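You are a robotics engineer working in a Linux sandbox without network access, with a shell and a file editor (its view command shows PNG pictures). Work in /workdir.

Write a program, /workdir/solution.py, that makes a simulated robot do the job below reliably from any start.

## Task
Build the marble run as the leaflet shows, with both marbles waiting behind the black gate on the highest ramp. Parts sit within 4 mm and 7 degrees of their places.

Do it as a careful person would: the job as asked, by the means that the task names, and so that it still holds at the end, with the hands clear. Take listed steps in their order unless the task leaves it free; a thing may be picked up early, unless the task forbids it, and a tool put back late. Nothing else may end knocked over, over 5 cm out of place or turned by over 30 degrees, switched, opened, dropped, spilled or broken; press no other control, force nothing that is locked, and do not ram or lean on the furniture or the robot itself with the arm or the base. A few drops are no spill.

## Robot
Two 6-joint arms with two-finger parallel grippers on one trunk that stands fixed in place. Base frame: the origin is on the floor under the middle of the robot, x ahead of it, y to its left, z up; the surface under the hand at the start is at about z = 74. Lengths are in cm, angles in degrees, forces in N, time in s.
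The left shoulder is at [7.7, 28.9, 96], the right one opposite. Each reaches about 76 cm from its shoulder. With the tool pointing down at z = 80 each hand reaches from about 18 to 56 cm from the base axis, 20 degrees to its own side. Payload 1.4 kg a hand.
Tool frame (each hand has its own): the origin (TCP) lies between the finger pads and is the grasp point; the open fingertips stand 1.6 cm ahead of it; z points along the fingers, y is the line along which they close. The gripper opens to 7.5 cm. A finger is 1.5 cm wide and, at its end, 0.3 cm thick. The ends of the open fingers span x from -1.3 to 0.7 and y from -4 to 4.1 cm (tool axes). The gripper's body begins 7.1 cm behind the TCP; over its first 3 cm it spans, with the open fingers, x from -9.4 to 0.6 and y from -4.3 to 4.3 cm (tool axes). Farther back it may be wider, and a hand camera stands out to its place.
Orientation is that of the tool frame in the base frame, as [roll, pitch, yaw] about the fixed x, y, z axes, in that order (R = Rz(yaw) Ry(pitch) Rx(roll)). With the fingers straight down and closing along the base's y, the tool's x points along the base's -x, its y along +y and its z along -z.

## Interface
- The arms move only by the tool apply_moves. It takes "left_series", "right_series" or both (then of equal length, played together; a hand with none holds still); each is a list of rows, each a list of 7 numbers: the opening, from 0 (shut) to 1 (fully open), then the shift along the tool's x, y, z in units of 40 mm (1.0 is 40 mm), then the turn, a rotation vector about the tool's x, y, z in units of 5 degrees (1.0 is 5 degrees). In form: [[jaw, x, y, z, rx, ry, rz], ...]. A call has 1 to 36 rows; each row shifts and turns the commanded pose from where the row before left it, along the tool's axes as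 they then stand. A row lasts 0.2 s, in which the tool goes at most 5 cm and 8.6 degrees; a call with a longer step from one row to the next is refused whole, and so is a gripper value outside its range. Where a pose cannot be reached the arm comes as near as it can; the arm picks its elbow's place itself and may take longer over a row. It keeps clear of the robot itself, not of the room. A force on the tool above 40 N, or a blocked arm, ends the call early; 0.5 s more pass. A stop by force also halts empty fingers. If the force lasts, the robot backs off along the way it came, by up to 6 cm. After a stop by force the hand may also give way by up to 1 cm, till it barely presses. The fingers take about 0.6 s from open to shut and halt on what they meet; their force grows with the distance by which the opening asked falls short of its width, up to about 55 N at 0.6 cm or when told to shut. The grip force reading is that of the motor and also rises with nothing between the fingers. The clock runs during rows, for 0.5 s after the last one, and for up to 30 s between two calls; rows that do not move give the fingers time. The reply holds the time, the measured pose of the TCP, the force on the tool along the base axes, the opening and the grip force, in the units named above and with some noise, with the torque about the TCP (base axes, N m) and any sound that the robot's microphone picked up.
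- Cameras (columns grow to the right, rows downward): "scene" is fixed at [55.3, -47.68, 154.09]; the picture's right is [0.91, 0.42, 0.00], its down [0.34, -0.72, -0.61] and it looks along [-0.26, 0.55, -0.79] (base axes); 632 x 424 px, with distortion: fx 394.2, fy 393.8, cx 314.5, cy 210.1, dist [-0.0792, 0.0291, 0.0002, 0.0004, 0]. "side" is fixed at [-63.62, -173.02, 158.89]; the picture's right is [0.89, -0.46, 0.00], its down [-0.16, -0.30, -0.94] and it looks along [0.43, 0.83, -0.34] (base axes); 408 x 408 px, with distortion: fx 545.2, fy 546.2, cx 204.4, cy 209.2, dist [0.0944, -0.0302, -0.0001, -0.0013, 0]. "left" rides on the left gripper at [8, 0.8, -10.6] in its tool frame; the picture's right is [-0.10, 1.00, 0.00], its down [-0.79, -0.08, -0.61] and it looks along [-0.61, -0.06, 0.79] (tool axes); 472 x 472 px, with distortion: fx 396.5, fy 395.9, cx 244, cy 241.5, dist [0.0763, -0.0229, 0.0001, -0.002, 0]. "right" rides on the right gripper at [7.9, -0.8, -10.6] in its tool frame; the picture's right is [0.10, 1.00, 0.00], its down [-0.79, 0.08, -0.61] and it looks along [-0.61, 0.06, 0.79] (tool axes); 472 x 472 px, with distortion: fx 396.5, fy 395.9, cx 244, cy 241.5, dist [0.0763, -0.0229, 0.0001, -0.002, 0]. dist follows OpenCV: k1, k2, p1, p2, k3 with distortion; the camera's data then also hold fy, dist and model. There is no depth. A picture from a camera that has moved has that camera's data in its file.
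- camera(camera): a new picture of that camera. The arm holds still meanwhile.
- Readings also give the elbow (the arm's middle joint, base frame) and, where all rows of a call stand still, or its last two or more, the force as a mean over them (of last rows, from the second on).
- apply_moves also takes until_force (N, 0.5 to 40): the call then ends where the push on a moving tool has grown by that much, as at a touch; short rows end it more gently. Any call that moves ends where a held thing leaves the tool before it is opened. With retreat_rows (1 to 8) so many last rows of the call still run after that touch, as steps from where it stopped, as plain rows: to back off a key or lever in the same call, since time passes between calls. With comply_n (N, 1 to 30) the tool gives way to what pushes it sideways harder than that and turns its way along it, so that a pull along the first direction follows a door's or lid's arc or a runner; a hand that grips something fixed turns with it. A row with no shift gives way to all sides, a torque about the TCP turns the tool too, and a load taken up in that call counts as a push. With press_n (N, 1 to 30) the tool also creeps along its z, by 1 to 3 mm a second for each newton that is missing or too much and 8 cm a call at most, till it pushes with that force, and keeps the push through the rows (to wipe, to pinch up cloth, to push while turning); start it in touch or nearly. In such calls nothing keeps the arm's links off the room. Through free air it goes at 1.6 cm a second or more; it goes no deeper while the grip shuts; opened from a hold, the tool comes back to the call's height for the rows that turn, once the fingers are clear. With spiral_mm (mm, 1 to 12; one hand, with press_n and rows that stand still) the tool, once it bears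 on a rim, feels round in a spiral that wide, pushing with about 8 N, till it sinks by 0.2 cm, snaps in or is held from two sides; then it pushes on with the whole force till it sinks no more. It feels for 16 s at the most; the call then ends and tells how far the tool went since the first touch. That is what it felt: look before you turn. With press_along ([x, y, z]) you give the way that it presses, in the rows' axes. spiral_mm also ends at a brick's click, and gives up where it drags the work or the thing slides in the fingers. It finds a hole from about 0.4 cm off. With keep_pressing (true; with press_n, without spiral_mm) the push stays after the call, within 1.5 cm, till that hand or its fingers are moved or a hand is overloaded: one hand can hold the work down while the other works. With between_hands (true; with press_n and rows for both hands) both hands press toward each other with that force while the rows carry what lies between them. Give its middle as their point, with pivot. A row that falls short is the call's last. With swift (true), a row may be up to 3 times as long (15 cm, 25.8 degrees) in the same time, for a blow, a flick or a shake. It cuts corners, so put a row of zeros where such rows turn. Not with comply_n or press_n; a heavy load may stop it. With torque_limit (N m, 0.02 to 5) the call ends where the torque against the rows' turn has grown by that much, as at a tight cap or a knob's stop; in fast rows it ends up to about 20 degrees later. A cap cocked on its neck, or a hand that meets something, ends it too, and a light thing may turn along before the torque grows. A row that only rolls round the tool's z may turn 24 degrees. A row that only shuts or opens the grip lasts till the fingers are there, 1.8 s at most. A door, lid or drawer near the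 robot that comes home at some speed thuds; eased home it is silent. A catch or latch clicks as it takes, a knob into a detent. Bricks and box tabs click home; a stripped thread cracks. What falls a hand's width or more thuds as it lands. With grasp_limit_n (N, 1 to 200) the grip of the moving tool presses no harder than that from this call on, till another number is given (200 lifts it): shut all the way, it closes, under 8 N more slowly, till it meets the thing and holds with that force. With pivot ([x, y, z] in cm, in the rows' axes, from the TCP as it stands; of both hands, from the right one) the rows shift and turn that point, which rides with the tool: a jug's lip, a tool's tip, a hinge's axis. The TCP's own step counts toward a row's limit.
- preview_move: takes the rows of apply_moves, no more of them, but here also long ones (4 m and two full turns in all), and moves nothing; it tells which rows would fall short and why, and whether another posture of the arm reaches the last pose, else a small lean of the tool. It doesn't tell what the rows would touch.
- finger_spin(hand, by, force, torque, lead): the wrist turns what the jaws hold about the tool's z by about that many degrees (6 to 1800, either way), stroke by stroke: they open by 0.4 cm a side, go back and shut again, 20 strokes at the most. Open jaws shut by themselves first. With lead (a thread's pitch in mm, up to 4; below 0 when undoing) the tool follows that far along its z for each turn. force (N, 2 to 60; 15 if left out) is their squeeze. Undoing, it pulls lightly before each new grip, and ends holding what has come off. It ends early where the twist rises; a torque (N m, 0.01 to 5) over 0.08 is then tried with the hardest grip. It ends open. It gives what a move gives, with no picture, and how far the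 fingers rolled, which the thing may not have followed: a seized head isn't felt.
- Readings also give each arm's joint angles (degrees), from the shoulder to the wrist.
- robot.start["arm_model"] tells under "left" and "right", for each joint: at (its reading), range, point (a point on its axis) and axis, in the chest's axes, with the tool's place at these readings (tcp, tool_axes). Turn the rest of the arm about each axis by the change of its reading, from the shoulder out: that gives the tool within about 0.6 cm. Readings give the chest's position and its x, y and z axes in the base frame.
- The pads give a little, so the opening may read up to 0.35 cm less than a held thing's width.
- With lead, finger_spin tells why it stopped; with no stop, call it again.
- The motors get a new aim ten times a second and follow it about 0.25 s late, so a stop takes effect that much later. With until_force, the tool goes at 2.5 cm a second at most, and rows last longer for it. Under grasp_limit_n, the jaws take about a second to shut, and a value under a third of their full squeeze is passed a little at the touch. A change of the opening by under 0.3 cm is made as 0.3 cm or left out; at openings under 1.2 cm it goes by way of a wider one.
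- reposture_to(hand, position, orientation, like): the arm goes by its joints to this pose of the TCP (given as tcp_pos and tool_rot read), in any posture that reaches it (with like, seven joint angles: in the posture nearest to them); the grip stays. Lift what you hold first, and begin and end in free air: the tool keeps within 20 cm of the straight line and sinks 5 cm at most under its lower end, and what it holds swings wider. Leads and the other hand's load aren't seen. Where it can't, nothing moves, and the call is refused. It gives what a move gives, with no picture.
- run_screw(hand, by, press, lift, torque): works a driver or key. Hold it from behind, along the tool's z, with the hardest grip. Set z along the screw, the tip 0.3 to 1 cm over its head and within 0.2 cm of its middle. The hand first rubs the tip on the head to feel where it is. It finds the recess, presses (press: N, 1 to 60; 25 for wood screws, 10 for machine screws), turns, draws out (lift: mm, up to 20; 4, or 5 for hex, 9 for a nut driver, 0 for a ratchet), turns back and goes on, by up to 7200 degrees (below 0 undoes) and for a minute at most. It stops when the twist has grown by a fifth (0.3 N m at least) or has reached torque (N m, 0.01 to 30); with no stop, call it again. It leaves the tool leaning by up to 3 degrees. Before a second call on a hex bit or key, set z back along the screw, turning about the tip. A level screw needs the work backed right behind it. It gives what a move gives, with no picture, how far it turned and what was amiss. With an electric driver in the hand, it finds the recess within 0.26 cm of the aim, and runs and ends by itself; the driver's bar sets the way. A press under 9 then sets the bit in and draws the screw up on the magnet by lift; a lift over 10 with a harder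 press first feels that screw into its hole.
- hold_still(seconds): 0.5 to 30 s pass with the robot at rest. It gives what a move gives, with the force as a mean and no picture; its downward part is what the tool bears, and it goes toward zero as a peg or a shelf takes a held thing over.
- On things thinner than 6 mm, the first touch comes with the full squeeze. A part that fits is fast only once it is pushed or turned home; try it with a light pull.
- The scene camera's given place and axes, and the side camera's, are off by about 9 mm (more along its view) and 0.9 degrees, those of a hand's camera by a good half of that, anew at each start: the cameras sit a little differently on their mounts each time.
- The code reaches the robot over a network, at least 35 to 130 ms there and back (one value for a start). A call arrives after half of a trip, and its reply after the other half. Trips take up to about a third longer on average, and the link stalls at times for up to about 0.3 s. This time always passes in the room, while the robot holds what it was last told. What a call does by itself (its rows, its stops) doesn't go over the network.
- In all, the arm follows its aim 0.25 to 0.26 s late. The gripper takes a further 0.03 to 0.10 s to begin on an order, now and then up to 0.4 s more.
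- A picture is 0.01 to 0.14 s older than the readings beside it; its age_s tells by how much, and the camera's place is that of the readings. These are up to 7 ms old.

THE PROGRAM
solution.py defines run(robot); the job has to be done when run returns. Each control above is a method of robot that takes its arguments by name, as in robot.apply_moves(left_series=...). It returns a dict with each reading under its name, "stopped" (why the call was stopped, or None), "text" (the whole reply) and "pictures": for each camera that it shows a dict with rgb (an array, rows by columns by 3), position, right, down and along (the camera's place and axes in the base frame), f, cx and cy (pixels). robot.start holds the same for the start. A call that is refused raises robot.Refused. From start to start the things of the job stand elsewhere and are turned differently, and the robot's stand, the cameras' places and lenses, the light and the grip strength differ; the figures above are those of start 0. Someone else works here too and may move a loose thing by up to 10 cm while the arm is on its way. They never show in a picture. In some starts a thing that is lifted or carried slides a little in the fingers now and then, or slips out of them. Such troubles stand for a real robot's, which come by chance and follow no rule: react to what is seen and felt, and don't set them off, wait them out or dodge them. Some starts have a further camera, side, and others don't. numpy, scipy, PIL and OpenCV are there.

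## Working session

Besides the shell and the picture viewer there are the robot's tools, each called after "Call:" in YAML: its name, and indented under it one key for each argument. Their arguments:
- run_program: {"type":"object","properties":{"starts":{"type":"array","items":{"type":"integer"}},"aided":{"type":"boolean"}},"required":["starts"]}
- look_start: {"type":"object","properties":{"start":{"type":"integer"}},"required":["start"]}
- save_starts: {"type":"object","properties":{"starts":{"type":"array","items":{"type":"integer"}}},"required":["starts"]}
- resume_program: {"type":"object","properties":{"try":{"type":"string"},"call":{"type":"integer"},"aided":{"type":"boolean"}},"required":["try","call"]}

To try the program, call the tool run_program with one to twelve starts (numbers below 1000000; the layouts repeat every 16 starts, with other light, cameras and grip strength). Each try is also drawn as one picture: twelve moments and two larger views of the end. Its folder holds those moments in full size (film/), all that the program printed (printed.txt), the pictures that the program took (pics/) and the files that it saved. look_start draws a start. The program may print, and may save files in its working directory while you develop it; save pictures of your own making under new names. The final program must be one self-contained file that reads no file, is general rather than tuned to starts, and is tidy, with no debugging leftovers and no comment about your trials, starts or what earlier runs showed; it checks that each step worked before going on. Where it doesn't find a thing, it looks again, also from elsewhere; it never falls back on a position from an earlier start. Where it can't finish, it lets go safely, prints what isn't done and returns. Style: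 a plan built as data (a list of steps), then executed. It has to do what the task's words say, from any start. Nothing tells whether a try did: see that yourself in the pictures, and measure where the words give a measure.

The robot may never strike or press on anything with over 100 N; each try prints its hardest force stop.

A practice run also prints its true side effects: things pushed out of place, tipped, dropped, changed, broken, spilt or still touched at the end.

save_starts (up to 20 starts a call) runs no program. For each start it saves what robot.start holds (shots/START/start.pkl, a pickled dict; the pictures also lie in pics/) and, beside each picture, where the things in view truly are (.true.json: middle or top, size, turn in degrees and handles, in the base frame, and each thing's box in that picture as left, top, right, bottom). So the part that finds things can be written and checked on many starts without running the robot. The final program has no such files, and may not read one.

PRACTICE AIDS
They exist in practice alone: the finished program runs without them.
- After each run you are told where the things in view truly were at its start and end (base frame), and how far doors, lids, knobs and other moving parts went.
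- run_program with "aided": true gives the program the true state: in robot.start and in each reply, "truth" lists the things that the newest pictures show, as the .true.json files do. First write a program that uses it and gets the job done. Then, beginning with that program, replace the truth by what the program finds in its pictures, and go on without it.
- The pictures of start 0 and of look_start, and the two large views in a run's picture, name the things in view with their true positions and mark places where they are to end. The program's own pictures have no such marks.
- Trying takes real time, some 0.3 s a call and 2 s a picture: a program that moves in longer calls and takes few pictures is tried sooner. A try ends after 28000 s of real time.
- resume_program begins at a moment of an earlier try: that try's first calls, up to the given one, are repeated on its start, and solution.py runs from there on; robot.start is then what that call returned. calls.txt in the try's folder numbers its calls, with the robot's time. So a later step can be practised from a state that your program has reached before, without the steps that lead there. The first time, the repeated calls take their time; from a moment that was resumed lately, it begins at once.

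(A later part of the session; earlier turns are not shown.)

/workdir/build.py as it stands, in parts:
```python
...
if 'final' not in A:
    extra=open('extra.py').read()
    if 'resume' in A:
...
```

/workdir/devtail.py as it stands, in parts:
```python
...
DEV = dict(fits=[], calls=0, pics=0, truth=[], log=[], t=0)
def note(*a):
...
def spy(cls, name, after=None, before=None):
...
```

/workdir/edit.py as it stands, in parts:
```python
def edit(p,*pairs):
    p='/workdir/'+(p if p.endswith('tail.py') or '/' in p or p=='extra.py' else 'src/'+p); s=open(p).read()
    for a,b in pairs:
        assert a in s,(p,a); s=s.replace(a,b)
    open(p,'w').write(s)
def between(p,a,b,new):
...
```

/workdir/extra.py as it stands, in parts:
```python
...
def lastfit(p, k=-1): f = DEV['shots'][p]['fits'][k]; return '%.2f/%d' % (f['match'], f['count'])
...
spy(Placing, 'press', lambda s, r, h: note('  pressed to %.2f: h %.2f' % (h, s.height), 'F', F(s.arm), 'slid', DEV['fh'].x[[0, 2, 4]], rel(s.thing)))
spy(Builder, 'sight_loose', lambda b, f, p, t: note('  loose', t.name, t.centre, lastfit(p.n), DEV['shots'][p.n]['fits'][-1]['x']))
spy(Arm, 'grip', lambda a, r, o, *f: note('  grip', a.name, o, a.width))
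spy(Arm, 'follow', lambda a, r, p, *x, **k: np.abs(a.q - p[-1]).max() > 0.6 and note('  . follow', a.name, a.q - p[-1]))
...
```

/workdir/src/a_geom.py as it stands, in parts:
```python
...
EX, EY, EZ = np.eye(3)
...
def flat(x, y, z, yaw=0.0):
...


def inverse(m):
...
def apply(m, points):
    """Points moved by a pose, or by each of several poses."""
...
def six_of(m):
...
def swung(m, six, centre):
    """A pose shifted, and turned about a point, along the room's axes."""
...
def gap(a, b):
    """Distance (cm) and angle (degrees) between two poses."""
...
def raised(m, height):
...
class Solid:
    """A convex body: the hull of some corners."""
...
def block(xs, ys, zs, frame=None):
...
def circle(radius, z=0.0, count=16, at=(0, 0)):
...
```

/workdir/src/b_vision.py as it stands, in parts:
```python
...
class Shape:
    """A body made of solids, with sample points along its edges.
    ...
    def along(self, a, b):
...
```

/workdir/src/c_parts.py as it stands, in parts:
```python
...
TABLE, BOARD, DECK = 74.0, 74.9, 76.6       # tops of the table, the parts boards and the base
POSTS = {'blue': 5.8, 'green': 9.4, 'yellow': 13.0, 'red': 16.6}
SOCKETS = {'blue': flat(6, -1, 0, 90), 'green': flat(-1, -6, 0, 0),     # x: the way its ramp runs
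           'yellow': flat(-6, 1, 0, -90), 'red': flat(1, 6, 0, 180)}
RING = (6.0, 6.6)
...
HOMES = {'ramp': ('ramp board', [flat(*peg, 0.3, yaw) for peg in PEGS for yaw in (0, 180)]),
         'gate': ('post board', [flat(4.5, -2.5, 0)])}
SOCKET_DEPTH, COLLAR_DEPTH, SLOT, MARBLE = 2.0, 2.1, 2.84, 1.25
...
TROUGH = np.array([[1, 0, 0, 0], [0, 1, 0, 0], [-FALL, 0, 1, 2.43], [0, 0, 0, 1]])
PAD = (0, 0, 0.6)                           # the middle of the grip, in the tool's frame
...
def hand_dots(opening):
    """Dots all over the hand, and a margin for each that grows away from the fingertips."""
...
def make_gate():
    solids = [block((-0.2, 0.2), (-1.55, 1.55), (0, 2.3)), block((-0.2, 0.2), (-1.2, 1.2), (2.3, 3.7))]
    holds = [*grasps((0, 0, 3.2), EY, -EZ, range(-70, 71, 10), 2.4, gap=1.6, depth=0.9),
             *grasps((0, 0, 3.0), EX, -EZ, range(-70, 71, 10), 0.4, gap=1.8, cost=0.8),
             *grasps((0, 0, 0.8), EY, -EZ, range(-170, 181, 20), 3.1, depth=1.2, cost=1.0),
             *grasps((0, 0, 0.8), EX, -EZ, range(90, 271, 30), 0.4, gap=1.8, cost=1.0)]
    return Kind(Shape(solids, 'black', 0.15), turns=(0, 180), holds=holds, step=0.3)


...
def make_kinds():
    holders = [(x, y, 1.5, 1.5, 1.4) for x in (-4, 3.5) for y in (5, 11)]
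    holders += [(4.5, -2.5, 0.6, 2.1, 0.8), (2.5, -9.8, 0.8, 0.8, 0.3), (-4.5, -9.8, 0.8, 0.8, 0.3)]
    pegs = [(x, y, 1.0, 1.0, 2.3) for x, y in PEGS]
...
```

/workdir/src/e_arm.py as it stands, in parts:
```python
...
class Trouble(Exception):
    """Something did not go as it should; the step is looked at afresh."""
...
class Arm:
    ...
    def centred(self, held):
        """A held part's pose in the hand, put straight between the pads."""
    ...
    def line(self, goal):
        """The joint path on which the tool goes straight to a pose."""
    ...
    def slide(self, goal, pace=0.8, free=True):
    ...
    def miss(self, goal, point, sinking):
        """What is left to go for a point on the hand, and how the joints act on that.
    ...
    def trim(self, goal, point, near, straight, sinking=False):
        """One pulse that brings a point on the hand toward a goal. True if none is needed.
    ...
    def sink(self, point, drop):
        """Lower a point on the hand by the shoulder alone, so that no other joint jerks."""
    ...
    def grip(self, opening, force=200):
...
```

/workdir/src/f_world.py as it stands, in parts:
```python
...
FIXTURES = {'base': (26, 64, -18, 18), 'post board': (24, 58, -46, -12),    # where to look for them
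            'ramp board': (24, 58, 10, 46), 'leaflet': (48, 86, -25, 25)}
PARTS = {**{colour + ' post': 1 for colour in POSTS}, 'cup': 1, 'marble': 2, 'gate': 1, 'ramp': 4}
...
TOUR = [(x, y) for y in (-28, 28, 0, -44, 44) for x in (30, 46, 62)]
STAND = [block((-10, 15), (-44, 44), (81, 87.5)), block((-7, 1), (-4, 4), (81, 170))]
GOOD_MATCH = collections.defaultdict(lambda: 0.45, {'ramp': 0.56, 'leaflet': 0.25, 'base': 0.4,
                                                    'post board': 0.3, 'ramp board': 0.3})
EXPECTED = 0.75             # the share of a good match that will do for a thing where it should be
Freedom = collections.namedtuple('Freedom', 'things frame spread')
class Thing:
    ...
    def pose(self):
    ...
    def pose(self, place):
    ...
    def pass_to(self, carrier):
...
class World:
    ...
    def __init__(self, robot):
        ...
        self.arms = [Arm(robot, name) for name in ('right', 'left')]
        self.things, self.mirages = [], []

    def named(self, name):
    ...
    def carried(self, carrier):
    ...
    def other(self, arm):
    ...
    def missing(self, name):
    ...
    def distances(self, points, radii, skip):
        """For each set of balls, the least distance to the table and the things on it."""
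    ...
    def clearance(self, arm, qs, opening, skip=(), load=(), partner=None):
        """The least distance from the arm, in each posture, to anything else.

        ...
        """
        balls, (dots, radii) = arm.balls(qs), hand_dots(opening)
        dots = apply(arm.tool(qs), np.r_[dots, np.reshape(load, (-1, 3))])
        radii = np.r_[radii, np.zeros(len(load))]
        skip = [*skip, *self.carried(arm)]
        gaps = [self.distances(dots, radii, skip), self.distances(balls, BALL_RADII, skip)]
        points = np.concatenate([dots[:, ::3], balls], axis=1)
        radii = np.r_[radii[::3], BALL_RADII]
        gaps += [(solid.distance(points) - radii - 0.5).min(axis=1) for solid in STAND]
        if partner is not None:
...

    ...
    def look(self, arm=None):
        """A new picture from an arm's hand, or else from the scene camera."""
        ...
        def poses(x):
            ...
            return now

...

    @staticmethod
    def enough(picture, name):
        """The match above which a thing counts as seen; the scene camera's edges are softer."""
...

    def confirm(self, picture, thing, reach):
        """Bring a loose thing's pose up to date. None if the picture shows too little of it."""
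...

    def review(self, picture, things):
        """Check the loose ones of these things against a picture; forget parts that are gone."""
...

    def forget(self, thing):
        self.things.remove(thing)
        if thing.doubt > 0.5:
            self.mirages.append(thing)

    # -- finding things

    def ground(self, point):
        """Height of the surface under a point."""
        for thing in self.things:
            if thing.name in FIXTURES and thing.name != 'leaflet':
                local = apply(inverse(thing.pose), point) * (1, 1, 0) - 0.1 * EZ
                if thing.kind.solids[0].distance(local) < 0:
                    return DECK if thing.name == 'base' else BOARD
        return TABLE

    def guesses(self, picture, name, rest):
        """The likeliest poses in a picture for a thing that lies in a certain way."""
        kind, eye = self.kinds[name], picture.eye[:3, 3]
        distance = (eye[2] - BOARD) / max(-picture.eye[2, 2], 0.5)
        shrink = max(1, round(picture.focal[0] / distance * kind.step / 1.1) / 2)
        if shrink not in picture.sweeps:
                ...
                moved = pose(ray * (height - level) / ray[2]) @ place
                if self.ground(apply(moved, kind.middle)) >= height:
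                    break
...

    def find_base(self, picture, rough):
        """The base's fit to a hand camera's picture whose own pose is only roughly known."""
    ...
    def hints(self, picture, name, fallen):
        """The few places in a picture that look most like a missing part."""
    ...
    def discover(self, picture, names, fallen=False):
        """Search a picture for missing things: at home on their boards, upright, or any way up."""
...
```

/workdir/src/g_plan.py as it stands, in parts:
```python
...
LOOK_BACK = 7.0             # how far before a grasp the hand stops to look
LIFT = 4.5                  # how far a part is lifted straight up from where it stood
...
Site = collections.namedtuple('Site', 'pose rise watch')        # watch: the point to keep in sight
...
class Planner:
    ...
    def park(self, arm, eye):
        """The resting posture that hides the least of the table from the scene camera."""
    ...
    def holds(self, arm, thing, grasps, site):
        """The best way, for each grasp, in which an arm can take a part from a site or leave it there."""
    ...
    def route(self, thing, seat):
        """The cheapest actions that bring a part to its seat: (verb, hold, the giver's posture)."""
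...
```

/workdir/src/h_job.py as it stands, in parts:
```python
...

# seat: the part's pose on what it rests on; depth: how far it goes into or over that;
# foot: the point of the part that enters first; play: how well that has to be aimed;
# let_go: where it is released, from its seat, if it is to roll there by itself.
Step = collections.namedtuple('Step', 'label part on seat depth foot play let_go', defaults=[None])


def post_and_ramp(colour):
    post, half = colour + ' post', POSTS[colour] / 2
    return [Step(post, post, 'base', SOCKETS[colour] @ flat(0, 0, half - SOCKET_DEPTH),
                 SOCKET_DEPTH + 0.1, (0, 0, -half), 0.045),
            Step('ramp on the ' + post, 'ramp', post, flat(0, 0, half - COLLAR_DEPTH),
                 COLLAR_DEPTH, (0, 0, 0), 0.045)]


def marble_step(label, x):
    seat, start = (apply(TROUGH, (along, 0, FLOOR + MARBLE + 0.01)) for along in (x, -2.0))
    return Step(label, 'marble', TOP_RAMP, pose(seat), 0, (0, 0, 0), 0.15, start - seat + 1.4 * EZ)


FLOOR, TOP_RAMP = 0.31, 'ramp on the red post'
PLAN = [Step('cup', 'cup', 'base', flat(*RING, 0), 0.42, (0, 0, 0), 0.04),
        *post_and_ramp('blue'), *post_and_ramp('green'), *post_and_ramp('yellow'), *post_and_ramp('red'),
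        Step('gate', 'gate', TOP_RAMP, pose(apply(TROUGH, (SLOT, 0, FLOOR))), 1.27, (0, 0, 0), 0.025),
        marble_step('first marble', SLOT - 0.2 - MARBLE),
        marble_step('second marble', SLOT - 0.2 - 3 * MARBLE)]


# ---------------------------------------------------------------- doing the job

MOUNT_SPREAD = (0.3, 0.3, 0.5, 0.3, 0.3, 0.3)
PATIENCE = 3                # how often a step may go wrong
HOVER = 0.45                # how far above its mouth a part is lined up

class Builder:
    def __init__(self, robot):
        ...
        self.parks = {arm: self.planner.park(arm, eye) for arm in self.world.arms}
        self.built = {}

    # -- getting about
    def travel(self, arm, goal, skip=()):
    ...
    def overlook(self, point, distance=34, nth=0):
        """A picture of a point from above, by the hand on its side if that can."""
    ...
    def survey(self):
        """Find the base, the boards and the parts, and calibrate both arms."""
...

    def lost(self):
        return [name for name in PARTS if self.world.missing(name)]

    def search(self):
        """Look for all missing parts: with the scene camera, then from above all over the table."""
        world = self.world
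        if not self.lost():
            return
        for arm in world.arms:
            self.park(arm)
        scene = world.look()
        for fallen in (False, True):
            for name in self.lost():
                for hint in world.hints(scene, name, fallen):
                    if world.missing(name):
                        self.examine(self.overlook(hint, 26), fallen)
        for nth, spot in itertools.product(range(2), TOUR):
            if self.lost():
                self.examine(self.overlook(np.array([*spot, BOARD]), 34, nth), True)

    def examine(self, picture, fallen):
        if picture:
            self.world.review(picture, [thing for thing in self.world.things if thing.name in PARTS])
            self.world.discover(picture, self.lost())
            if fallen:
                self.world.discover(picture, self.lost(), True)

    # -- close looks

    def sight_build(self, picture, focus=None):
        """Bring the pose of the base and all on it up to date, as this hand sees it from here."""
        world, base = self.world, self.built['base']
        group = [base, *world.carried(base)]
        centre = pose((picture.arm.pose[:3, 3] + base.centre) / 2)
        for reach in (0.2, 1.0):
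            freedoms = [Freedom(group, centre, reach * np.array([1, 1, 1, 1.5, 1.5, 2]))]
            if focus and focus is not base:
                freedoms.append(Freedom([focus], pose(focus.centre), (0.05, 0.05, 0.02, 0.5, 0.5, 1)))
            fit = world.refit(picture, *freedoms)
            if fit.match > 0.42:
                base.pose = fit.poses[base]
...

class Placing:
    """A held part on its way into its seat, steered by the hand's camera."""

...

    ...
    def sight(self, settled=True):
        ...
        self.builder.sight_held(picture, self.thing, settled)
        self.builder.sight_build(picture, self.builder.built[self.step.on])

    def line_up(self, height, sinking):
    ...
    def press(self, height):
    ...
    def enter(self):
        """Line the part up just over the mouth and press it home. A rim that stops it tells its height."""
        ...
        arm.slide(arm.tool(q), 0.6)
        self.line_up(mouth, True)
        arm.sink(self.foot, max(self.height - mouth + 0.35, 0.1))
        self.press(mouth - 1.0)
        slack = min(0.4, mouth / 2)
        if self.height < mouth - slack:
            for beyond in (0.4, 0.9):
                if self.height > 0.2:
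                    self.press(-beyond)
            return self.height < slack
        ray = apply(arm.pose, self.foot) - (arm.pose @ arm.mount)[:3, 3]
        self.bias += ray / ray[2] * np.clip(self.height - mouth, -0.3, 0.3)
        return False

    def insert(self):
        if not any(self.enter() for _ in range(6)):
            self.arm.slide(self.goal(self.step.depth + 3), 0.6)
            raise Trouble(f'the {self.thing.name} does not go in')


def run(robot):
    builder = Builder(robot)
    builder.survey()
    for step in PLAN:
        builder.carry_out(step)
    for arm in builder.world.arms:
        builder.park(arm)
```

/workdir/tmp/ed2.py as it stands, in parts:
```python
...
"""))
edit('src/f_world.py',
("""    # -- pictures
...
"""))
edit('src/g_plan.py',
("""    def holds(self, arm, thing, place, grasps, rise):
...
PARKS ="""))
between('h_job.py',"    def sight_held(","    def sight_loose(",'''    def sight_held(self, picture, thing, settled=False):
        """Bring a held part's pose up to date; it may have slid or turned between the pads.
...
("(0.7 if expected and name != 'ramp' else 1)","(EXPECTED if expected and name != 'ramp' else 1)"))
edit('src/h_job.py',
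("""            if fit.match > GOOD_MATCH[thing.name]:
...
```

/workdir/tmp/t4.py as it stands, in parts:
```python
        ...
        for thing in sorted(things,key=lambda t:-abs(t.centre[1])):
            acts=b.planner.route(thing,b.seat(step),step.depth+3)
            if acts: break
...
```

```bash
cd /workdir && cat > tmp/ed4.py <<'EOF'
import sys; sys.path.insert(0,'/workdir')
from edit import *
edit('src/c_parts.py',
("(4.5, -2.5, 0.6, 2.1, 0.8)","(4.5, -2.5, 0.67, 2.03, 0.9)"),
("Shape(solids, 'black', 0.15)","Shape(solids, 'black', 0.15, 0.1)"))
edit('src/f_world.py',
("STAND = [block((-10, 15), (-44, 44), (81, 87.5)), block((-7, 1), (-4, 4), (81, 170))]\n",
 "STAND = [block((-10, 15.5), (-44, 44), (80.5, 87.5)), block((-7, 1), (-4, 4), (81, 170))]\n"
 "SHOULDERS = [Solid(np.r_[circle(7, 87, 8, (6, y)), circle(7, 98, 8, (6, y))]) for y in (-30, 30)]\n"),
("""        dots = apply(arm.tool(qs), np.r_[dots, np.reshape(load, (-1, 3))])
        radii = np.r_[radii, np.zeros(len(load))]
""","""        as_read = apply(arm.chain.tool(qs), dots[::2])      # by which the robot guards itself
        gaps = [(solid.distance(as_read) - radii[::2]).min(axis=1) for solid in STAND[:1] + SHOULDERS]
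        dots = apply(arm.tool(qs), np.r_[dots, np.reshape(load, (-1, 3))])
        radii = np.r_[radii, np.zeros(len(load))]
"""),
("        gaps = [self.distances(dots, radii, skip),","        gaps += [self.distances(dots, radii, skip),"),
("(solid.distance(points) - radii - 0.5).min(axis=1) for solid in STAND]","(solid.distance(points) - radii).min(axis=1) for solid in STAND]"),
("self.things, self.mirages = [], []","self.things, self.mirages, self.last_seen = [], [], {}"),
("""        if thing.doubt > 0.5:
            self.mirages.append(thing)
""","""        if thing.doubt > 0.5:
            self.mirages.append(thing)
        else:
            self.last_seen[thing.name] = np.r_[thing.centre[:2], BOARD]
"""),
("""    def review(self, picture, things):""","""    def register(self, picture, board):
        \"\"\"Bring a board up to date, and shift what stands on it along.\"\"\"
        group = [thing for thing in self.things if thing is board or self.under(thing) is board]
        fit = self.refit(picture, Freedom(group, pose(board.centre), (0.5, 0.5, 0.4, 0.8, 0.8, 1)))
        if fit.match > 0.45 and fit.count > 100:
            for thing in group:
                thing.pose = fit.poses[thing]
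        return fit

    def review(self, picture, things):"""))
between('f_world.py',"    def ground(self, point):","    def guesses(",'''    def ground(self, point):
        """The fixture under a point, if any, and the height of the surface there."""
        for thing in self.things:
            if thing.name in FIXTURES and thing.name != 'leaflet':
                local = apply(inverse(thing.pose), point) * (1, 1, 0) - 0.1 * EZ
                if thing.kind.solids[0].distance(local) < 0:
                    return thing, DECK if thing.name == 'base' else BOARD
        return None, TABLE

    def under(self, thing):
        """The fixture on which a loose part lies."""
        return self.ground(thing.centre)[0] if thing.name in PARTS and not thing.carrier else None

''')
edit('src/f_world.py',("if self.ground(apply(moved, kind.middle)) >= height:","if self.ground(apply(moved, kind.middle))[1] >= height:"))
edit('src/g_plan.py',
("""    @staticmethod
    def key(arm, tool):""","""    def opening(self, arm, grasp, thing, path):
        \"\"\"The widest opening that leaves the fingers as much room outside as toward the part.\"\"\"
        def room(opening):
            return self.world.clearance(arm, path, opening, [thing], (), self.world.other(arm).q).min()

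        least = room(grasp.opening) - 0.05
        for opening in np.minimum(grasp.opening + np.array([2.0, 1.4, 0.8, 0.4]), 7.5):
            if room(opening) > min(least, (opening - grasp.width) / 2 - 0.2):
                return opening
        return grasp.opening

    def resting_site(self, thing):
        \"\"\"A free place between the fixtures where a held part can be laid down, with the hold.\"\"\"
        world, arm, kind = self.world, thing.carrier, thing.kind
        grasp, (base,) = arm.grasp._replace(tool=inverse(thing.local)), world.named('base')
        spots = itertools.product(base.centre[0] + np.arange(-3, 13, 5), range(-40, 41, 5))
        for spot in sorted(spots, key=lambda spot: np.linalg.norm(spot - thing.centre[:2])):
            for rest, yaw in itertools.product(kind.rests, range(0, 360, 45)):
                place = flat(*spot, world.ground(np.r_[spot, 0])[1] + 0.3, yaw) @ rest
                level = {world.ground(corner) for corner in apply(place, kind.box.corners)}
                dots = apply(raised(place, 1.5), kind.dots)[None]
                if (len(level) == 1 and (base, DECK) not in level
                        and world.distances(dots, np.zeros(1), [thing]) > 1.2):
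                    hold = self.holds(arm, thing, [grasp], Site(place, LIFT, place[:3, 3])).get(0)
                    if hold:
                        return place @ hold.turn
        return None

    @staticmethod
    def key(arm, tool):"""))
between('h_job.py',"# seat: the part's","# ---------------------------------------------------------------- doing the job",'''# seat: the part's pose on what it rests on; depth: how far it goes into or over that;
# foot: the point of the part that enters first; play: how well that has to be aimed;
# wobble: how far it may then sit off (cm across, cm up, degrees of tilt and of turn);
# let_go: where it is released, from its seat, if it is to roll there by itself.
Step = collections.namedtuple('Step', 'label part on seat depth foot play wobble let_go', defaults=[None])


def post_and_ramp(colour):
    post, half = colour + ' post', POSTS[colour] / 2
    return [Step(post, post, 'base', SOCKETS[colour] @ flat(0, 0, half - SOCKET_DEPTH),
                 SOCKET_DEPTH + 0.1, (0, 0, -half), 0.045, (0.04, 0.02, 0.3, 1)),
            Step('ramp on the ' + post, 'ramp', post, flat(0, 0, half - COLLAR_DEPTH),
                 COLLAR_DEPTH, (0, 0, 0), 0.045, (0.12, 0.1, 1.2, 1.5))]


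def marble_step(label, x):
    seat, start = (apply(TROUGH, (along, 0, FLOOR + MARBLE + 0.01)) for along in (x, -2.0))
    return Step(label, 'marble', TOP_RAMP, pose(seat), 0, (0, 0, 0), 0.12, (0.2, 0.1, 0.1, 0.1),
                start - seat + 1.4 * EZ)


FLOOR, TOP_RAMP = 0.31, 'ramp on the red post'
PLAN = [Step('cup', 'cup', 'base', flat(*RING, 0), 0.42, (0, 0, 0), 0.04, (0.08, 0.04, 0.4, 0.1)),
        *post_and_ramp('blue'), *post_and_ramp('green'), *post_and_ramp('yellow'), *post_and_ramp('red'),
        Step('gate', 'gate', TOP_RAMP, pose(apply(TROUGH, (SLOT, 0, FLOOR))),
             1.27, (0, 0, 0), 0.025, (0.1, 0.06, 3, 1.5)),
        marble_step('first marble', SLOT - 0.2 - MARBLE),
        marble_step('second marble', SLOT - 0.2 - 3 * MARBLE)]
STEPS = {step.label: step for step in PLAN}


''')
edit('src/h_job.py',("PATIENCE = 3  ","PATIENCE = 8  "),("HOVER = 0.45 ","HOVER = 0.7  "),("self.built = {}\n","self.built, self.unfound = {}, set()\n"))
between('h_job.py',"    def lost(self):","class Placing:",'''    def lost(self):
        return [name for name in PARTS if self.world.missing(name) and name not in self.unfound]

    def search(self):
        """Look for missing parts where they last were, with the scene camera, then all over the table."""
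        world = self.world
        for name in self.lost():
            if name in world.last_seen:
                self.examine(self.overlook(world.last_seen.pop(name), 32))
        if self.lost():
            for arm in world.arms:
                self.park(arm)
            scene = world.look()
            for fallen in (False, True):
                for name in self.lost():
                    for hint in world.hints(scene, name, fallen):
                        if world.missing(name):
                            self.examine(self.overlook(hint, 26), fallen)
        for nth, spot in itertools.product(range(2), TOUR):
            if self.lost():
                self.examine(self.overlook(np.array([*spot, BOARD]), 34, nth))
        self.unfound.update(self.lost())

    def examine(self, picture, fallen=True):
        if picture:
            self.world.review(picture, [thing for thing in self.world.things if thing.name in PARTS])
            self.world.discover(picture, self.lost())
            if fallen:
                self.world.discover(picture, self.lost(), True)

    # -- close looks

    def seated(self, thing, step, times=1.0):
        """Set a part's pose to its seat, and give the freedom that it has there."""
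        across, up, tilt, yaw = times * np.array(step.wobble)
        thing.pose = self.built[step.on].pose @ step.seat
        return Freedom([thing], pose(thing.centre), (across, across, up, tilt, tilt, yaw))

    def sight_build(self, picture, focus='base'):
        """Bring the pose of the base and all on it up to date, as this hand sees it from here."""
        world, base, thing = self.world, self.built['base'], self.built[focus]
        group = [base, *world.carried(base)]
        centre = pose((picture.arm.pose[:3, 3] + base.centre) / 2)
        freedoms = [] if thing is base else [self.seated(thing, STEPS[focus])]
        for reach in (0.2, 1.0):
            whole = Freedom(group, centre, reach * np.array([1, 1, 1, 1.5, 1.5, 2]))
            fit = world.refit(picture, whole, *freedoms)
            if fit.match > 0.42:
                base.pose, thing.pose = fit.poses[base], fit.poses[thing]
                return fit
        base.doubt = 3.0
        raise Trouble('the base is not where it was')

    def sight_held(self, picture, thing, settled=False):
        """Bring a held part's pose up to date; it may have slid or turned between the pads.

        A settled pose is given up only for one that fits clearly better.
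        """
        arm, refit, before = thing.carrier, self.world.refit, thing.local
        least = EXPECTED * GOOD_MATCH[thing.name]

        def tried(reach, swing=0):
            thing.local = swung(arm.centred(before), (0, 0, 0, 0, swing, 0), PAD)
            freedom = Freedom([thing], arm.pose @ pose(PAD), (reach, 0.04, reach, 0.4, 12 * reach, 0.5))
            if picture.arm is not arm:
                freedom = Freedom([thing], pose(thing.centre), [2.5 * reach] * 3 + [8 * reach] * 3)
            found, thing.local = refit(picture, freedom), before
            return found

        kept = refit(picture, Freedom([thing], thing.pose, [1e-3] * 6), tries=0)
        fit, wider = tried(0.2), tried(0.8)
        if wider.match > fit.match + 0.04:
            fit = wider
        if fit.match < kept.match + (0.06 if settled else -0.05):
            fit = kept
        if fit.count > 20 and fit.match < least:
            fit = max((tried(0.8, swing) for swing in range(-90, 91, 15)), key=lambda fit: fit.score)
            if fit.match < GOOD_MATCH[thing.name]:
                thing.doubt += 1
                raise Trouble(f'the {thing.name} is not seen in the hand')
        thing.pose, thing.doubt = fit.poses[thing], 0.3
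        return fit

    def sight_loose(self, picture, thing):
        """Bring a part that is to be taken up to date."""
        world, ground = self.world, self.world.under(thing)
        if ground is self.built['base']:
            self.sight_build(picture)
        elif ground:
            world.register(picture, ground)
            if world.at_home(picture, thing):
                return
        if not any(world.confirm(picture, thing, reach) for reach in (max(0.4, thing.doubt), 1.6)):
            world.forget(thing)
            world.discover(picture, [thing.name])
            raise Trouble(f'the {thing.name} is not where it was')

    def sight_seated(self, picture, thing, step):
        """Whether a part sits where the leaflet shows it; None if it is not seen near there."""
        fit, wider = (self.world.refit(picture, self.seated(thing, step, times)) for times in (1, 8))
        seat, middle = thing.pose, pose(thing.kind.middle)
        if wider.match > max(fit.match + 0.08, GOOD_MATCH[thing.name]):
            fit = wider
        self.checked(step, fit, six_of(inverse(seat) @ fit.poses[thing]))
        if fit.match < EXPECTED * GOOD_MATCH[thing.name]:
            return None
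        thing.pose = fit.poses[thing]
        distance, angle = gap(seat @ middle, thing.pose @ middle)
        return distance < 0.35 and angle < 6

    # -- handling

    def approach(self, hold, thing, sight):
        """Bring the open hand round a part, looking twice on the way, and shut it."""
        world, arm, grasp = self.world, hold.arm, hold.grasp
        thing.pose = thing.pose @ hold.turn
        away = backed if thing.carrier else withdrawn
        arm.opening, effort = grasp.opening, self.planner.key(arm, thing.pose @ grasp.tool)
        self.planner.failed[effort] += 1
        self.reach(arm, away(thing.pose @ grasp.tool, LOOK_BACK))
        tips = hand_dots(0)[0]
        near = next((back for back in (3, 4, 5)
                     if thing.kind.distance(apply(away(grasp.tool, back), tips)).min() > 0.8), 6)
        for back in (near, 0):
            picture, expected = world.look(arm), thing.centre
            sight(picture, thing)
            if back:
                world.review(picture, [other for other in world.things if other is not thing and
                                       other.name in PARTS and np.linalg.norm(other.centre - expected) < 14])
            path = arm.line(thing.pose @ grasp.tool)
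            if (np.linalg.norm(thing.centre - expected) > 2
                    or world.clearance(arm, path, grasp.opening, [thing]).min() < 0.0):
                raise Trouble(f'the way to the {thing.name} is not as planned')
            if back:
                arm.opening = self.planner.opening(arm, grasp, thing, path)
            goal = away(thing.pose @ grasp.tool, back)
            arm.slide(goal, 0.9 if back else 0.6)
            for _ in range(4):
                if arm.trim(goal, PAD, (0.2, 0.2, 0.3) if back else (0.12, 0.12, 0.3), 2.5):
                    break
        opening = arm.opening
        if np.linalg.norm(arm.miss(goal, PAD, False)[0][:3]) < 0.7:
            arm.grip(0, thing.kind.force)
        if abs(arm.width - grasp.width) > 0.35 or arm.width < 0.15:
            arm.grip(opening)
            arm.slide(away(arm.pose, LOOK_BACK))
            raise Trouble(f'the {thing.name} was not gripped as meant')
        self.planner.failed[effort] -= 1
        thing.pass_to(arm)
        arm.grasp = grasp
        thing.local = arm.centred(thing.local)

    def let_go(self, arm, thing, away):
        path = arm.line(away(arm.pose, LOOK_BACK))
        arm.grip(self.planner.opening(arm, arm.grasp, thing, path))
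        if thing.carrier is arm:
            thing.pass_to(None)
        arm.slide(arm.tool(path[-1]), 0.7)

    def take(self, hold, thing):
        arm = hold.arm
        self.park(self.world.other(arm))
        self.approach(hold, thing, self.sight_loose)
        arm.slide(raised(arm.pose, LIFT), 0.6)
        self.sight_held(self.world.look(arm), thing)

    def hand_over(self, hold, thing, offer):
        giver = thing.carrier
        self.park(hold.arm)
        self.travel(giver, offer)
        self.sight_held(self.world.look(giver), thing)
        self.approach(hold, thing, self.sight_held)
        self.let_go(giver, thing, backed)
        self.park(giver)
        self.sight_held(self.world.look(hold.arm), thing)

    def seat(self, step):
        """Where a step's part is let go, in the room."""
        place = self.built[step.on].pose @ step.seat
        return place if step.let_go is None else place @ pose(step.let_go)

    def put(self, hold, thing, step):
        arm, world = hold.arm, self.world
        thing.pose = thing.pose @ inverse(hold.turn)
        arm.grasp = arm.grasp._replace(tool=hold.turn @ arm.grasp.tool)
        placing = Placing(self, thing, step)
        self.planner.failed[self.planner.key(arm, placing.goal(0))] += 1
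        self.park(world.other(arm))
        self.reach(arm, placing.goal(step.depth + 3))
        placing.sight(False)
        placing.insert()
        self.let_go(arm, thing, withdrawn)
        self.check(arm, thing, step)

    def check(self, arm, thing, step):
        """Look whether a part that was let go sits right; if it is not seen, also from elsewhere."""
        for nth in range(3):
            picture = self.overlook(thing.centre, 26, nth) if nth else self.world.look(arm)
            self.sight_build(picture, step.on)
            right = self.sight_seated(picture, thing, step)
            if right:
                thing.pass_to(self.built['base'])
                self.built[step.label] = thing
                return
            if right is not None and nth:
                raise Trouble(f'the {thing.name} does not sit right')
        self.world.forget(thing)
        raise Trouble(f'the {thing.name} is not where it was let go')

    def checked(self, step, fit, off):
        pass

    def lay_down(self, thing):
        """Free a hand by laying its part on a free place."""
        arm, place = thing.carrier, self.planner.resting_site(thing)
        if place is None:
            raise Trouble(f'no place to lay the {thing.name} down')
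        tool = raised(place, 2.0 * (thing.doubt > 1)) @ inverse(thing.local)
        self.park(self.world.other(arm))
        self.reach(arm, raised(tool, LIFT))
        arm.slide(tool, 0.6)
        self.let_go(arm, thing, withdrawn)
        self.world.forget(thing)

    # -- the course of the job

    def held(self):
        return [thing for thing in self.world.things if thing.carrier in self.world.arms]

    def work(self, step):
        """One action toward a step of the plan."""
        world = self.world
        for thing in self.held():
            if thing.name != step.part or thing.doubt > 2:
                self.lay_down(thing)
        if not self.held():
            self.unfound.discard(step.part)
            self.search()
        things = [thing for thing in world.named(step.part) if thing not in self.built.values()]
        seat = self.seat(step)
        site = Site(seat, step.depth + 3, apply(seat, step.foot) + (step.depth + 0.3) * EZ)
        routes = ((thing, self.planner.route(thing, site))
                  for thing in self.held() or sorted(things, key=lambda thing: -abs(thing.centre[1])))
        thing, actions = next(((thing, actions) for thing, actions in routes if actions), (None, None))
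        if not actions:
            for thing in self.held():
                self.lay_down(thing)
            raise Trouble(f'no way to bring a {step.part} to its place')
        verb, hold, offer = actions[0]
        if verb == 'take':
            self.take(hold, thing)
        elif verb == 'pass':
            self.hand_over(hold, thing, offer)
        else:
            self.put(hold, thing, step)

    def recover(self):
        """After trouble: note what has left the hands, and find the base again if it has moved."""
        world, base = self.world, self.built['base']
        for thing in self.held():
            arm = thing.carrier
            arm.grip(0, thing.kind.force)
            if arm.width < max(arm.grasp.width - 0.8, 0.15):
                world.forget(thing)
        for nth in range(3):
            if base.doubt > 1:
                fit = world.find_base(self.overlook(base.centre, 34, nth), 2.0)
                if fit:
                    base.pose, base.doubt = fit.poses[base], 0.3

    def build(self):
        """Work through the plan; a step that goes wrong is looked at afresh."""
        troubles, troubled = collections.Counter(), False
        while to_do := [step for step in PLAN if step.label not in self.built]:
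            try:
                if troubled:
                    troubled = False
                    self.recover()
                self.work(to_do[0])
            except Trouble as trouble:
                print(f'{to_do[0].label}: {trouble}')
                troubles[to_do[0].label] += 1
                troubled = True
                if troubles[to_do[0].label] > PATIENCE:
                    raise

    def finish(self):
        """Leave the hands empty and clear, and tell what is not done."""
        chores = [(self.lay_down, thing) for thing in self.held()]
        for chore, item in chores + [(self.park, arm) for arm in self.world.arms]:
            try:
                chore(item)
            except Trouble as trouble:
                print(trouble)
        undone = [step.label for step in PLAN if step.label not in self.built]
        print('Not done: ' + ', '.join(undone) if undone else 'The marble run is built.')


''')
edit('src/h_job.py',
("self.builder.sight_build(picture, self.builder.built[self.step.on])","self.builder.sight_build(picture, self.step.on)"),
("""        self.line_up(mouth, True)
        arm.sink(self.foot, max(self.height - mouth + 0.35, 0.1))
        self.press(mouth - 1.0)
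        slack = min(0.4, mouth / 2)
        if self.height < mouth - slack:
            for beyond in (0.4, 0.9):
                if self.height > 0.2:
                    self.press(-beyond)
            return self.height < slack
        ray = apply(arm.pose, self.foot) - (arm.pose @ arm.mount)[:3, 3]
        self.bias += ray / ray[2] * np.clip(self.height - mouth, -0.3, 0.3)
        return False
""","""        self.line_up(mouth, True)
        arm.sink(self.foot, max(self.height - mouth + 0.35, 0.1))
        self.press(mouth - 1.0)
        for beyond in (0.4, 0.9):
            if 0.2 < self.height < mouth - 0.2:
                self.press(-beyond)
        if self.height < min(0.35, mouth / 2):
            return True
        if self.height > mouth - 0.6:
            ray = apply(arm.pose, self.foot) - (arm.pose @ arm.mount)[:3, 3]
            self.bias += ray / ray[2] * np.clip(self.height - mouth, -0.3, 0.3)
        return False
"""))
between('h_job.py',"    def insert(self):",None,'''    def insert(self):
        """Bring the part to where it is let go; after trouble, draw it straight up again."""
        try:
            if not self.step.depth:
                self.arm.slide(self.goal(0), 0.6)
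                self.line_up(0, False)
            elif not any(self.enter() for _ in range(5)):
                raise Trouble(f'the {self.thing.name} does not go in')
        except Trouble:
            self.arm.slide(raised(self.arm.pose, max(self.step.depth + 3 - self.height, 1)), 0.6)
            raise


def run(robot):
    builder = Builder(robot)
    try:
        builder.survey()
        builder.build()
    except Trouble as trouble:
        print(f'Giving up: {trouble}')
    builder.finish()
''')
edit('src/f_world.py',
("""    def review(self, picture, things):""","""    def at_home(self, picture, thing):
        \"\"\"Whether a part is seen in the holder that it is near; its pose is then taken from there.\"\"\"
        board, homes = HOMES.get(thing.name, ('', []))
        before = thing.pose
        for board, home, same in itertools.product(self.named(board), homes, thing.kind.same):
            thing.pose = board.pose @ home @ same
            distance, angle = gap(thing.pose, before)
            if distance < 1.2 and angle < 15:
                fit = self.refit(picture, Freedom([thing], pose(thing.centre), (0.1, 0.1, 0.06, 1.5, 1.5, 1.5)))
                if fit.match > EXPECTED * GOOD_MATCH[thing.name] + 0.1 * (thing.name == 'ramp'):
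                    thing.pose, thing.doubt = fit.poses[thing], 0.3
                    return True
        thing.pose = before
        return False

    def review(self, picture, things):"""))
edit('tmp/t4.py',("acts=b.planner.route(thing,b.seat(step),step.depth+3)","seat=b.seat(step); acts=b.planner.route(thing,Site(seat, step.depth + 3, apply(seat, step.foot) + (step.depth + 0.3) * EZ))"))
edit('extra.py',("spy(Builder, 'sight_loose', lambda b, f, p, t: note('  loose', t.name, t.centre, lastfit(p.n), DEV['shots'][p.n]['fits'][-1]['x']))",
"spy(Builder, 'sight_loose', lambda b, f, p, t: note('  loose', t.name, t.centre, lastfit(p.n), DEV['shots'][p.n]['fits'][-1]['x']))\nspy(World, 'register', lambda w, f, p, t: note('  . board', '%.2f/%d' % (f.match, f.count), f.x))"))
EOF
python3 tmp/ed4.py && python3 build.py resume 018 408 && time python3 tmp/t4.py 0 1 3 12
```

```text
resume 018_start0 call 408
2442 lines

start 0 []: cup R1.0>R1.0g0.0 1s | blu R1.0>R0.1g0.0 1s | ram L0.6>L0.2g1.3 0s | gre R1.6>R1.0g0.2 1s | ram L0.3>L0.2g0.1 0s | yel R0.3>R0.5g0.1 1s | ram L1.2>R3.4>R0.5g0.6 2s | red R0.4>R0.5g0.1 1s | ram L0.1>R4.0>R1.5g1.6 1s | gat R0.2>L4.2>R3.7>R1.8g1.1 4s | mar R1.0>R2.1g0.0 0s | mar R1.4>R2.8g0.0 1s | 
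start 1 ['marble']: cup R1.1>R1.5g0.0 2s | blu R1.5>R0.8g0.2 0s | ram L0.4>L0.1g0.1 0s | gre R1.6>R0.8g0.2 1s | ram L0.5>R3.5>R2.2g1.6 1s | yel R0.2>R0.1g0.0 1s | ram L0.7>L0.1g0.1 0s | red R0.4>R1.9g0.1 0s | ram L0.2>L1.2g0.0 0s | gat R0.6>R0.6g0.1 0s | mar R0.9>R2.6g0.0 0s | mar L2.2>L1.6g0.0 1s | 
start 3 ['marble', 'gate', 'ramp']: cup R2.7>R2.8g0.3 1s | blu R1.2>L4.2>L1.1g0.2 1s | ram L2.4>L0.8g0.2 0s | gre R1.7>R2.3g0.3 0s | ram L0.6>R3.5>R2.4g1.6 1s | yel R0.7>R1.5g0.2 0s | ram L2.0>L0.8g0.2 0s | red R1.2>R2.3g0.3 0s | ram R3.0>R1.8g0.8 0s | gat R0.8>L3.8>R4.6>R3.3g0.5 2s | mar L3.8>L1.9g0.0 0s | mar L3.1>L2.1g0.0 0s | 
start 12 ['blue post', 'ramp']: cup R1.4>R0.9g0.0 1s | blu R2.5>R1.0g0.2 1s | ram L2.3>L0.0g0.0 0s | gre R1.5>R1.0g0.2 1s | ram L1.7>L1.1g0.1 0s | yel R0.1>R0.2g0.1 1s | ram L0.3>R3.8>L3.5>L0.9g0.2 3s | red R0.1>R0.3g0.1 0s | ram L2.0>L1.9g0.7 1s | gat R0.6>R0.9g0.1 0s | mar R1.0>R1.6g0.0 0s | mar FAIL 1s | 
real	0m40.250s
user	0m44.902s
sys	0m1.041s
```

Call:
resume_program:
  try: "018_start0"
  call: 408
  aided: true

```text
start 0: the program ran to its end; ended at 1066 s after 94 calls; force stops 0; side effects: none; picture: runs/021_start0/film.png
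truly, at the start (base frame, cm): marble run base middle [41.3, -2.3, 75.5], turned -94.0 degrees; catch cup middle [31.9, -22.5, 76.3], turned -93.0 degrees; red post middle [45.4, -22.8, 83.2], turned -93.0 degrees; wooden ramp middle [24.0, 22.4, 78.4], turned -71.0 degrees; yellow post middle [45.0, -30.3, 81.4], turned -93.0 degrees; wooden ramp middle [30.1, 24.5, 78.4], turned -71.0 degrees; green post middle [39.4, -22.4, 79.6], turned -93.0 degrees; wooden ramp middle [36.1, 26.6, 78.4], turned -71.0 degrees; blue post middle [35.7, -30.2, 77.8], turned 119.0 degrees; wooden ramp middle [43.7, 23.7, 78.1], turned -68.0 degrees; start gate middle [31.5, -30.5, 76.7], turned -93.0 degrees; glass marble middle [21.9, -11.6, 75.2], turned 93.0 degrees; glass marble middle [24.3, -28.1, 76.3], turned -93.0 degrees; ramp board middle [32.3, 25.3, 75.6], turned -71.0 degrees; post board middle [34.2, -26.2, 75.1], turned -93.0 degrees; marble run leaflet middle [66.9, 4.3, 87.3], turned -95.0 degrees
truly, at the end (base frame, cm): marble run base middle [41.3, -2.3, 75.5], turned -94.0 degrees; catch cup middle [47.4, -8.8, 78.0], turned 113.0 degrees; red post middle [47.2, -3.7, 82.9], turned -93.0 degrees; wooden ramp middle [47.2, -4.4, 92.5], turned 87.0 degrees; yellow post middle [42.7, 3.6, 81.1], turned -3.0 degrees; wooden ramp middle [35.4, -0.3, 85.2], turned -94.0 degrees; green post middle [35.4, -0.9, 79.3], turned -4.0 degrees; wooden ramp middle [39.3, -8.2, 81.6], turned -4.0 degrees; blue post middle [39.9, -8.2, 77.5], turned 86.0 degrees; wooden ramp middle [43.3, 3.6, 88.8], turned 177.0 degrees; start gate middle [38.3, 22.0, 75.1], turned 91.0 degrees; glass marble middle [21.9, -11.6, 75.2], turned 93.0 degrees; glass marble middle [24.3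, -28.1, 76.3], turned -93.0 degrees
gate: the left arm cannot reach that far
gate: the left arm cannot reach that far
gate: the gate is not seen in the hand
gate: the gate is not seen in the hand
gate: the gate is not seen in the hand
gate: the gate is not seen in the hand
gate: the gate is not seen in the hand
gate: the gate is not seen in the hand
gate: the gate is not seen in the hand
Giving up: the gate is not seen in the hand
Not done: gate, first marble, second marble
[502c 167p 22s] end, robot time 1065.7
```

```bash
cd /workdir && ./lg 021 "WORK gate" | cut -c1-250 | head -90
```

```text
[408c 142p] WORK gate
[408c 142p] route gate [32.27 -30.83 76.5] ['take right .2 [-.2 . 4.1] [. . -1.]', 'pass left 4.3 [1.2 . 1.] [-1. . -.]', 'pass right 3.6 [. -.4 3.4] [. .5 -.9]', 'put right 1.9 [. -.4 3.4] [. .5 -.9]']
[412c 143p] loose gate [32.37 -30.74 76.76] .64/89 [-.07 -.01 -. 1.22 .24 .21]
[414c 144p] loose gate [32.35 -30.67 76.74] .65/93 [-.06 .01 -.01 1.69 .01 .24]
[417c 144p] grip right 0 2.27
[419c 145p] held by right .84/91 [.08 .02 .06 -.2 .75 .24]
[419c 145p] WORK gate
[419c 145p] route gate [32.29 -30.76 81.24] ['pass left 4.3 [1.2 . 1.] [-1. . -.]', 'pass right 3.6 [. -.4 3.4] [. .5 -.9]', 'put right 1.9 [. -.4 3.4] [. .5 -.9]']
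[423c 146p] held by right .75/91 [-.06 .02 .04 -.25 .54 .27]
[425c 147p] held by left .59/118 [.02 .26 .17 1.54 -.32 1.21]
[425c 147p] TROUBLE the left arm cannot reach that far
[426c 147p] grip right 0 2.27
[426c 147p] WORK gate
[426c 147p] route gate [38.99 -3.06 100.25] ['pass left 4.1 [1.2 . 1.] [-1. . -.]', 'pass right 3.6 [. .4 3.4] [. -.5 -.9]', 'put right 1.9 [. .4 3.4] [. -.5 -.9]']
[427c 147p] resync left
[430c 148p] held by right .76/90 [.09 .02 -.05 -.24 .02 .19]
[432c 149p] held by left .64/116 [.11 .14 .17 3.56 1.97 2.12]
[432c 149p] TROUBLE the left arm cannot reach that far
[433c 149p] grip right 0 2.27
[433c 149p] WORK gate
[433c 149p] route gate [39.01 -3.07 100.17] ['pass left 3.8 [1.2 . 1.] [-1. . -.]', 'pass right 3.6 [. -.4 3.4] [. .5 -.9]', 'put right 1.9 [. -.4 3.4] [. .5 -.9]']
[436c 150p] held by right .82/88 [.3 .02 -.06 -.21 -1.39 .09]
[438c 151p] held by left .69/106 [.06 -.35 -.12 .75 .11 .24]
[441c 152p] held by left .66/102 [.02 .07 .06 .96 .7 -.01]
[444c 152p] grip left 0 2.98
[445c 152p] grip right 6.0 5.98
[447c 152p] resync right
[449c 153p] held by left .76/94 [.03 . -.03 -.04 -.19 .12]
[449c 153p] WORK gate
[449c 153p] route gate [34.09 8.79 103.8] ['pass right 3.6 [. -.4 3.4] [. .5 -.9]', 'put right 1.9 [. -.4 3.4] [. .5 -.9]']
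[451c 154p] held by left .70/93 [.01 . -.03 -.06 .61 .21]
[453c 155p] TROUBLE the gate is not seen in the hand
[454c 155p] grip left 0 2.98
[454c 155p] WORK gate
[454c 155p] route gate [23.22 -3.42 103.67] ['pass right 3.6 [. -.4 3.4] [. .5 -.9]', 'put right 1.9 [. -.4 3.4] [. .5 -.9]']
[457c 156p] held by left .66/93 [. -. -.01 -.05 . .15]
[459c 157p] TROUBLE the gate is not seen in the hand
[460c 157p] grip left 0 2.98
[460c 157p] WORK gate
[460c 157p] route gate [23.36 -3.53 103.56] ['pass right 3.6 [. .4 3.4] [. -.5 -.9]', 'put right 1.9 [. .4 3.4] [. -.5 -.9]']
[464c 158p] held by left .64/93 [-.01 -. . -.04 -.01 .17]
[466c 159p] TROUBLE the gate is not seen in the hand
[467c 159p] grip left 0 2.98
[467c 159p] WORK gate
[467c 159p] route gate [23.28 -3.42 103.56] ['pass right 3.6 [. .4 3.4] [. -.5 -.9]', 'put right 1.9 [. .4 3.4] [. -.5 -.9]']
[471c 160p] held by left .64/93 [-. . -. -. -. -.]
[473c 161p] TROUBLE the gate is not seen in the hand
[474c 161p] grip left 0 2.98
[474c 161p] WORK gate
[474c 161p] route gate [23.34 -3.47 103.63] ['pass right 3.6 [. .4 3.4] [. -.5 -.9]', 'put right 1.9 [. .4 3.4] [. -.5 -.9]']
[478c 162p] held by left .64/93 [-. . -. -. -. -.]
[480c 163p] TROUBLE the gate is not seen in the hand
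[481c 163p] grip left 0 2.98
[481c 163p] WORK gate
[481c 163p] route gate [23.29 -3.42 103.53] ['pass right 3.6 [. .4 3.4] [. -.5 -.9]', 'put right 1.9 [. .4 3.4] [. -.5 -.9]']
[485c 164p] held by left .64/93 [-. . -. -. -. .]
[487c 165p] TROUBLE the gate is not seen in the hand
[488c 165p] grip left 0 2.98
[488c 165p] WORK gate
[488c 165p] route gate [23.39 -3.46 103.48] ['pass right 3.6 [. .4 3.4] [. -.5 -.9]', 'put right 1.9 [. .4 3.4] [. -.5 -.9]']
[492c 166p] held by left .65/93 [-. . -. -. -. -.]
[494c 167p] TROUBLE the gate is not seen in the hand
[500c 167p] grip left 6.4 6.38
[501c 167p] forget gate [39.14 21.88 77.31]
[502c 167p] end, robot time 1065.7
```

```bash
cd /workdir && python3 view.py 021 4 0.7 147 152 153 155:0 157:0 159:0 154 151
```

```text
147; left; gate 0.60/117
152; left; gate 0.66/102
153; left; gate 0.75/94
155; right; gate 0.24/87
157; right; gate 0.23/87
159; right; gate 0.21/87
154; left; gate 0.70/93
151; left; gate 0.69/106
```

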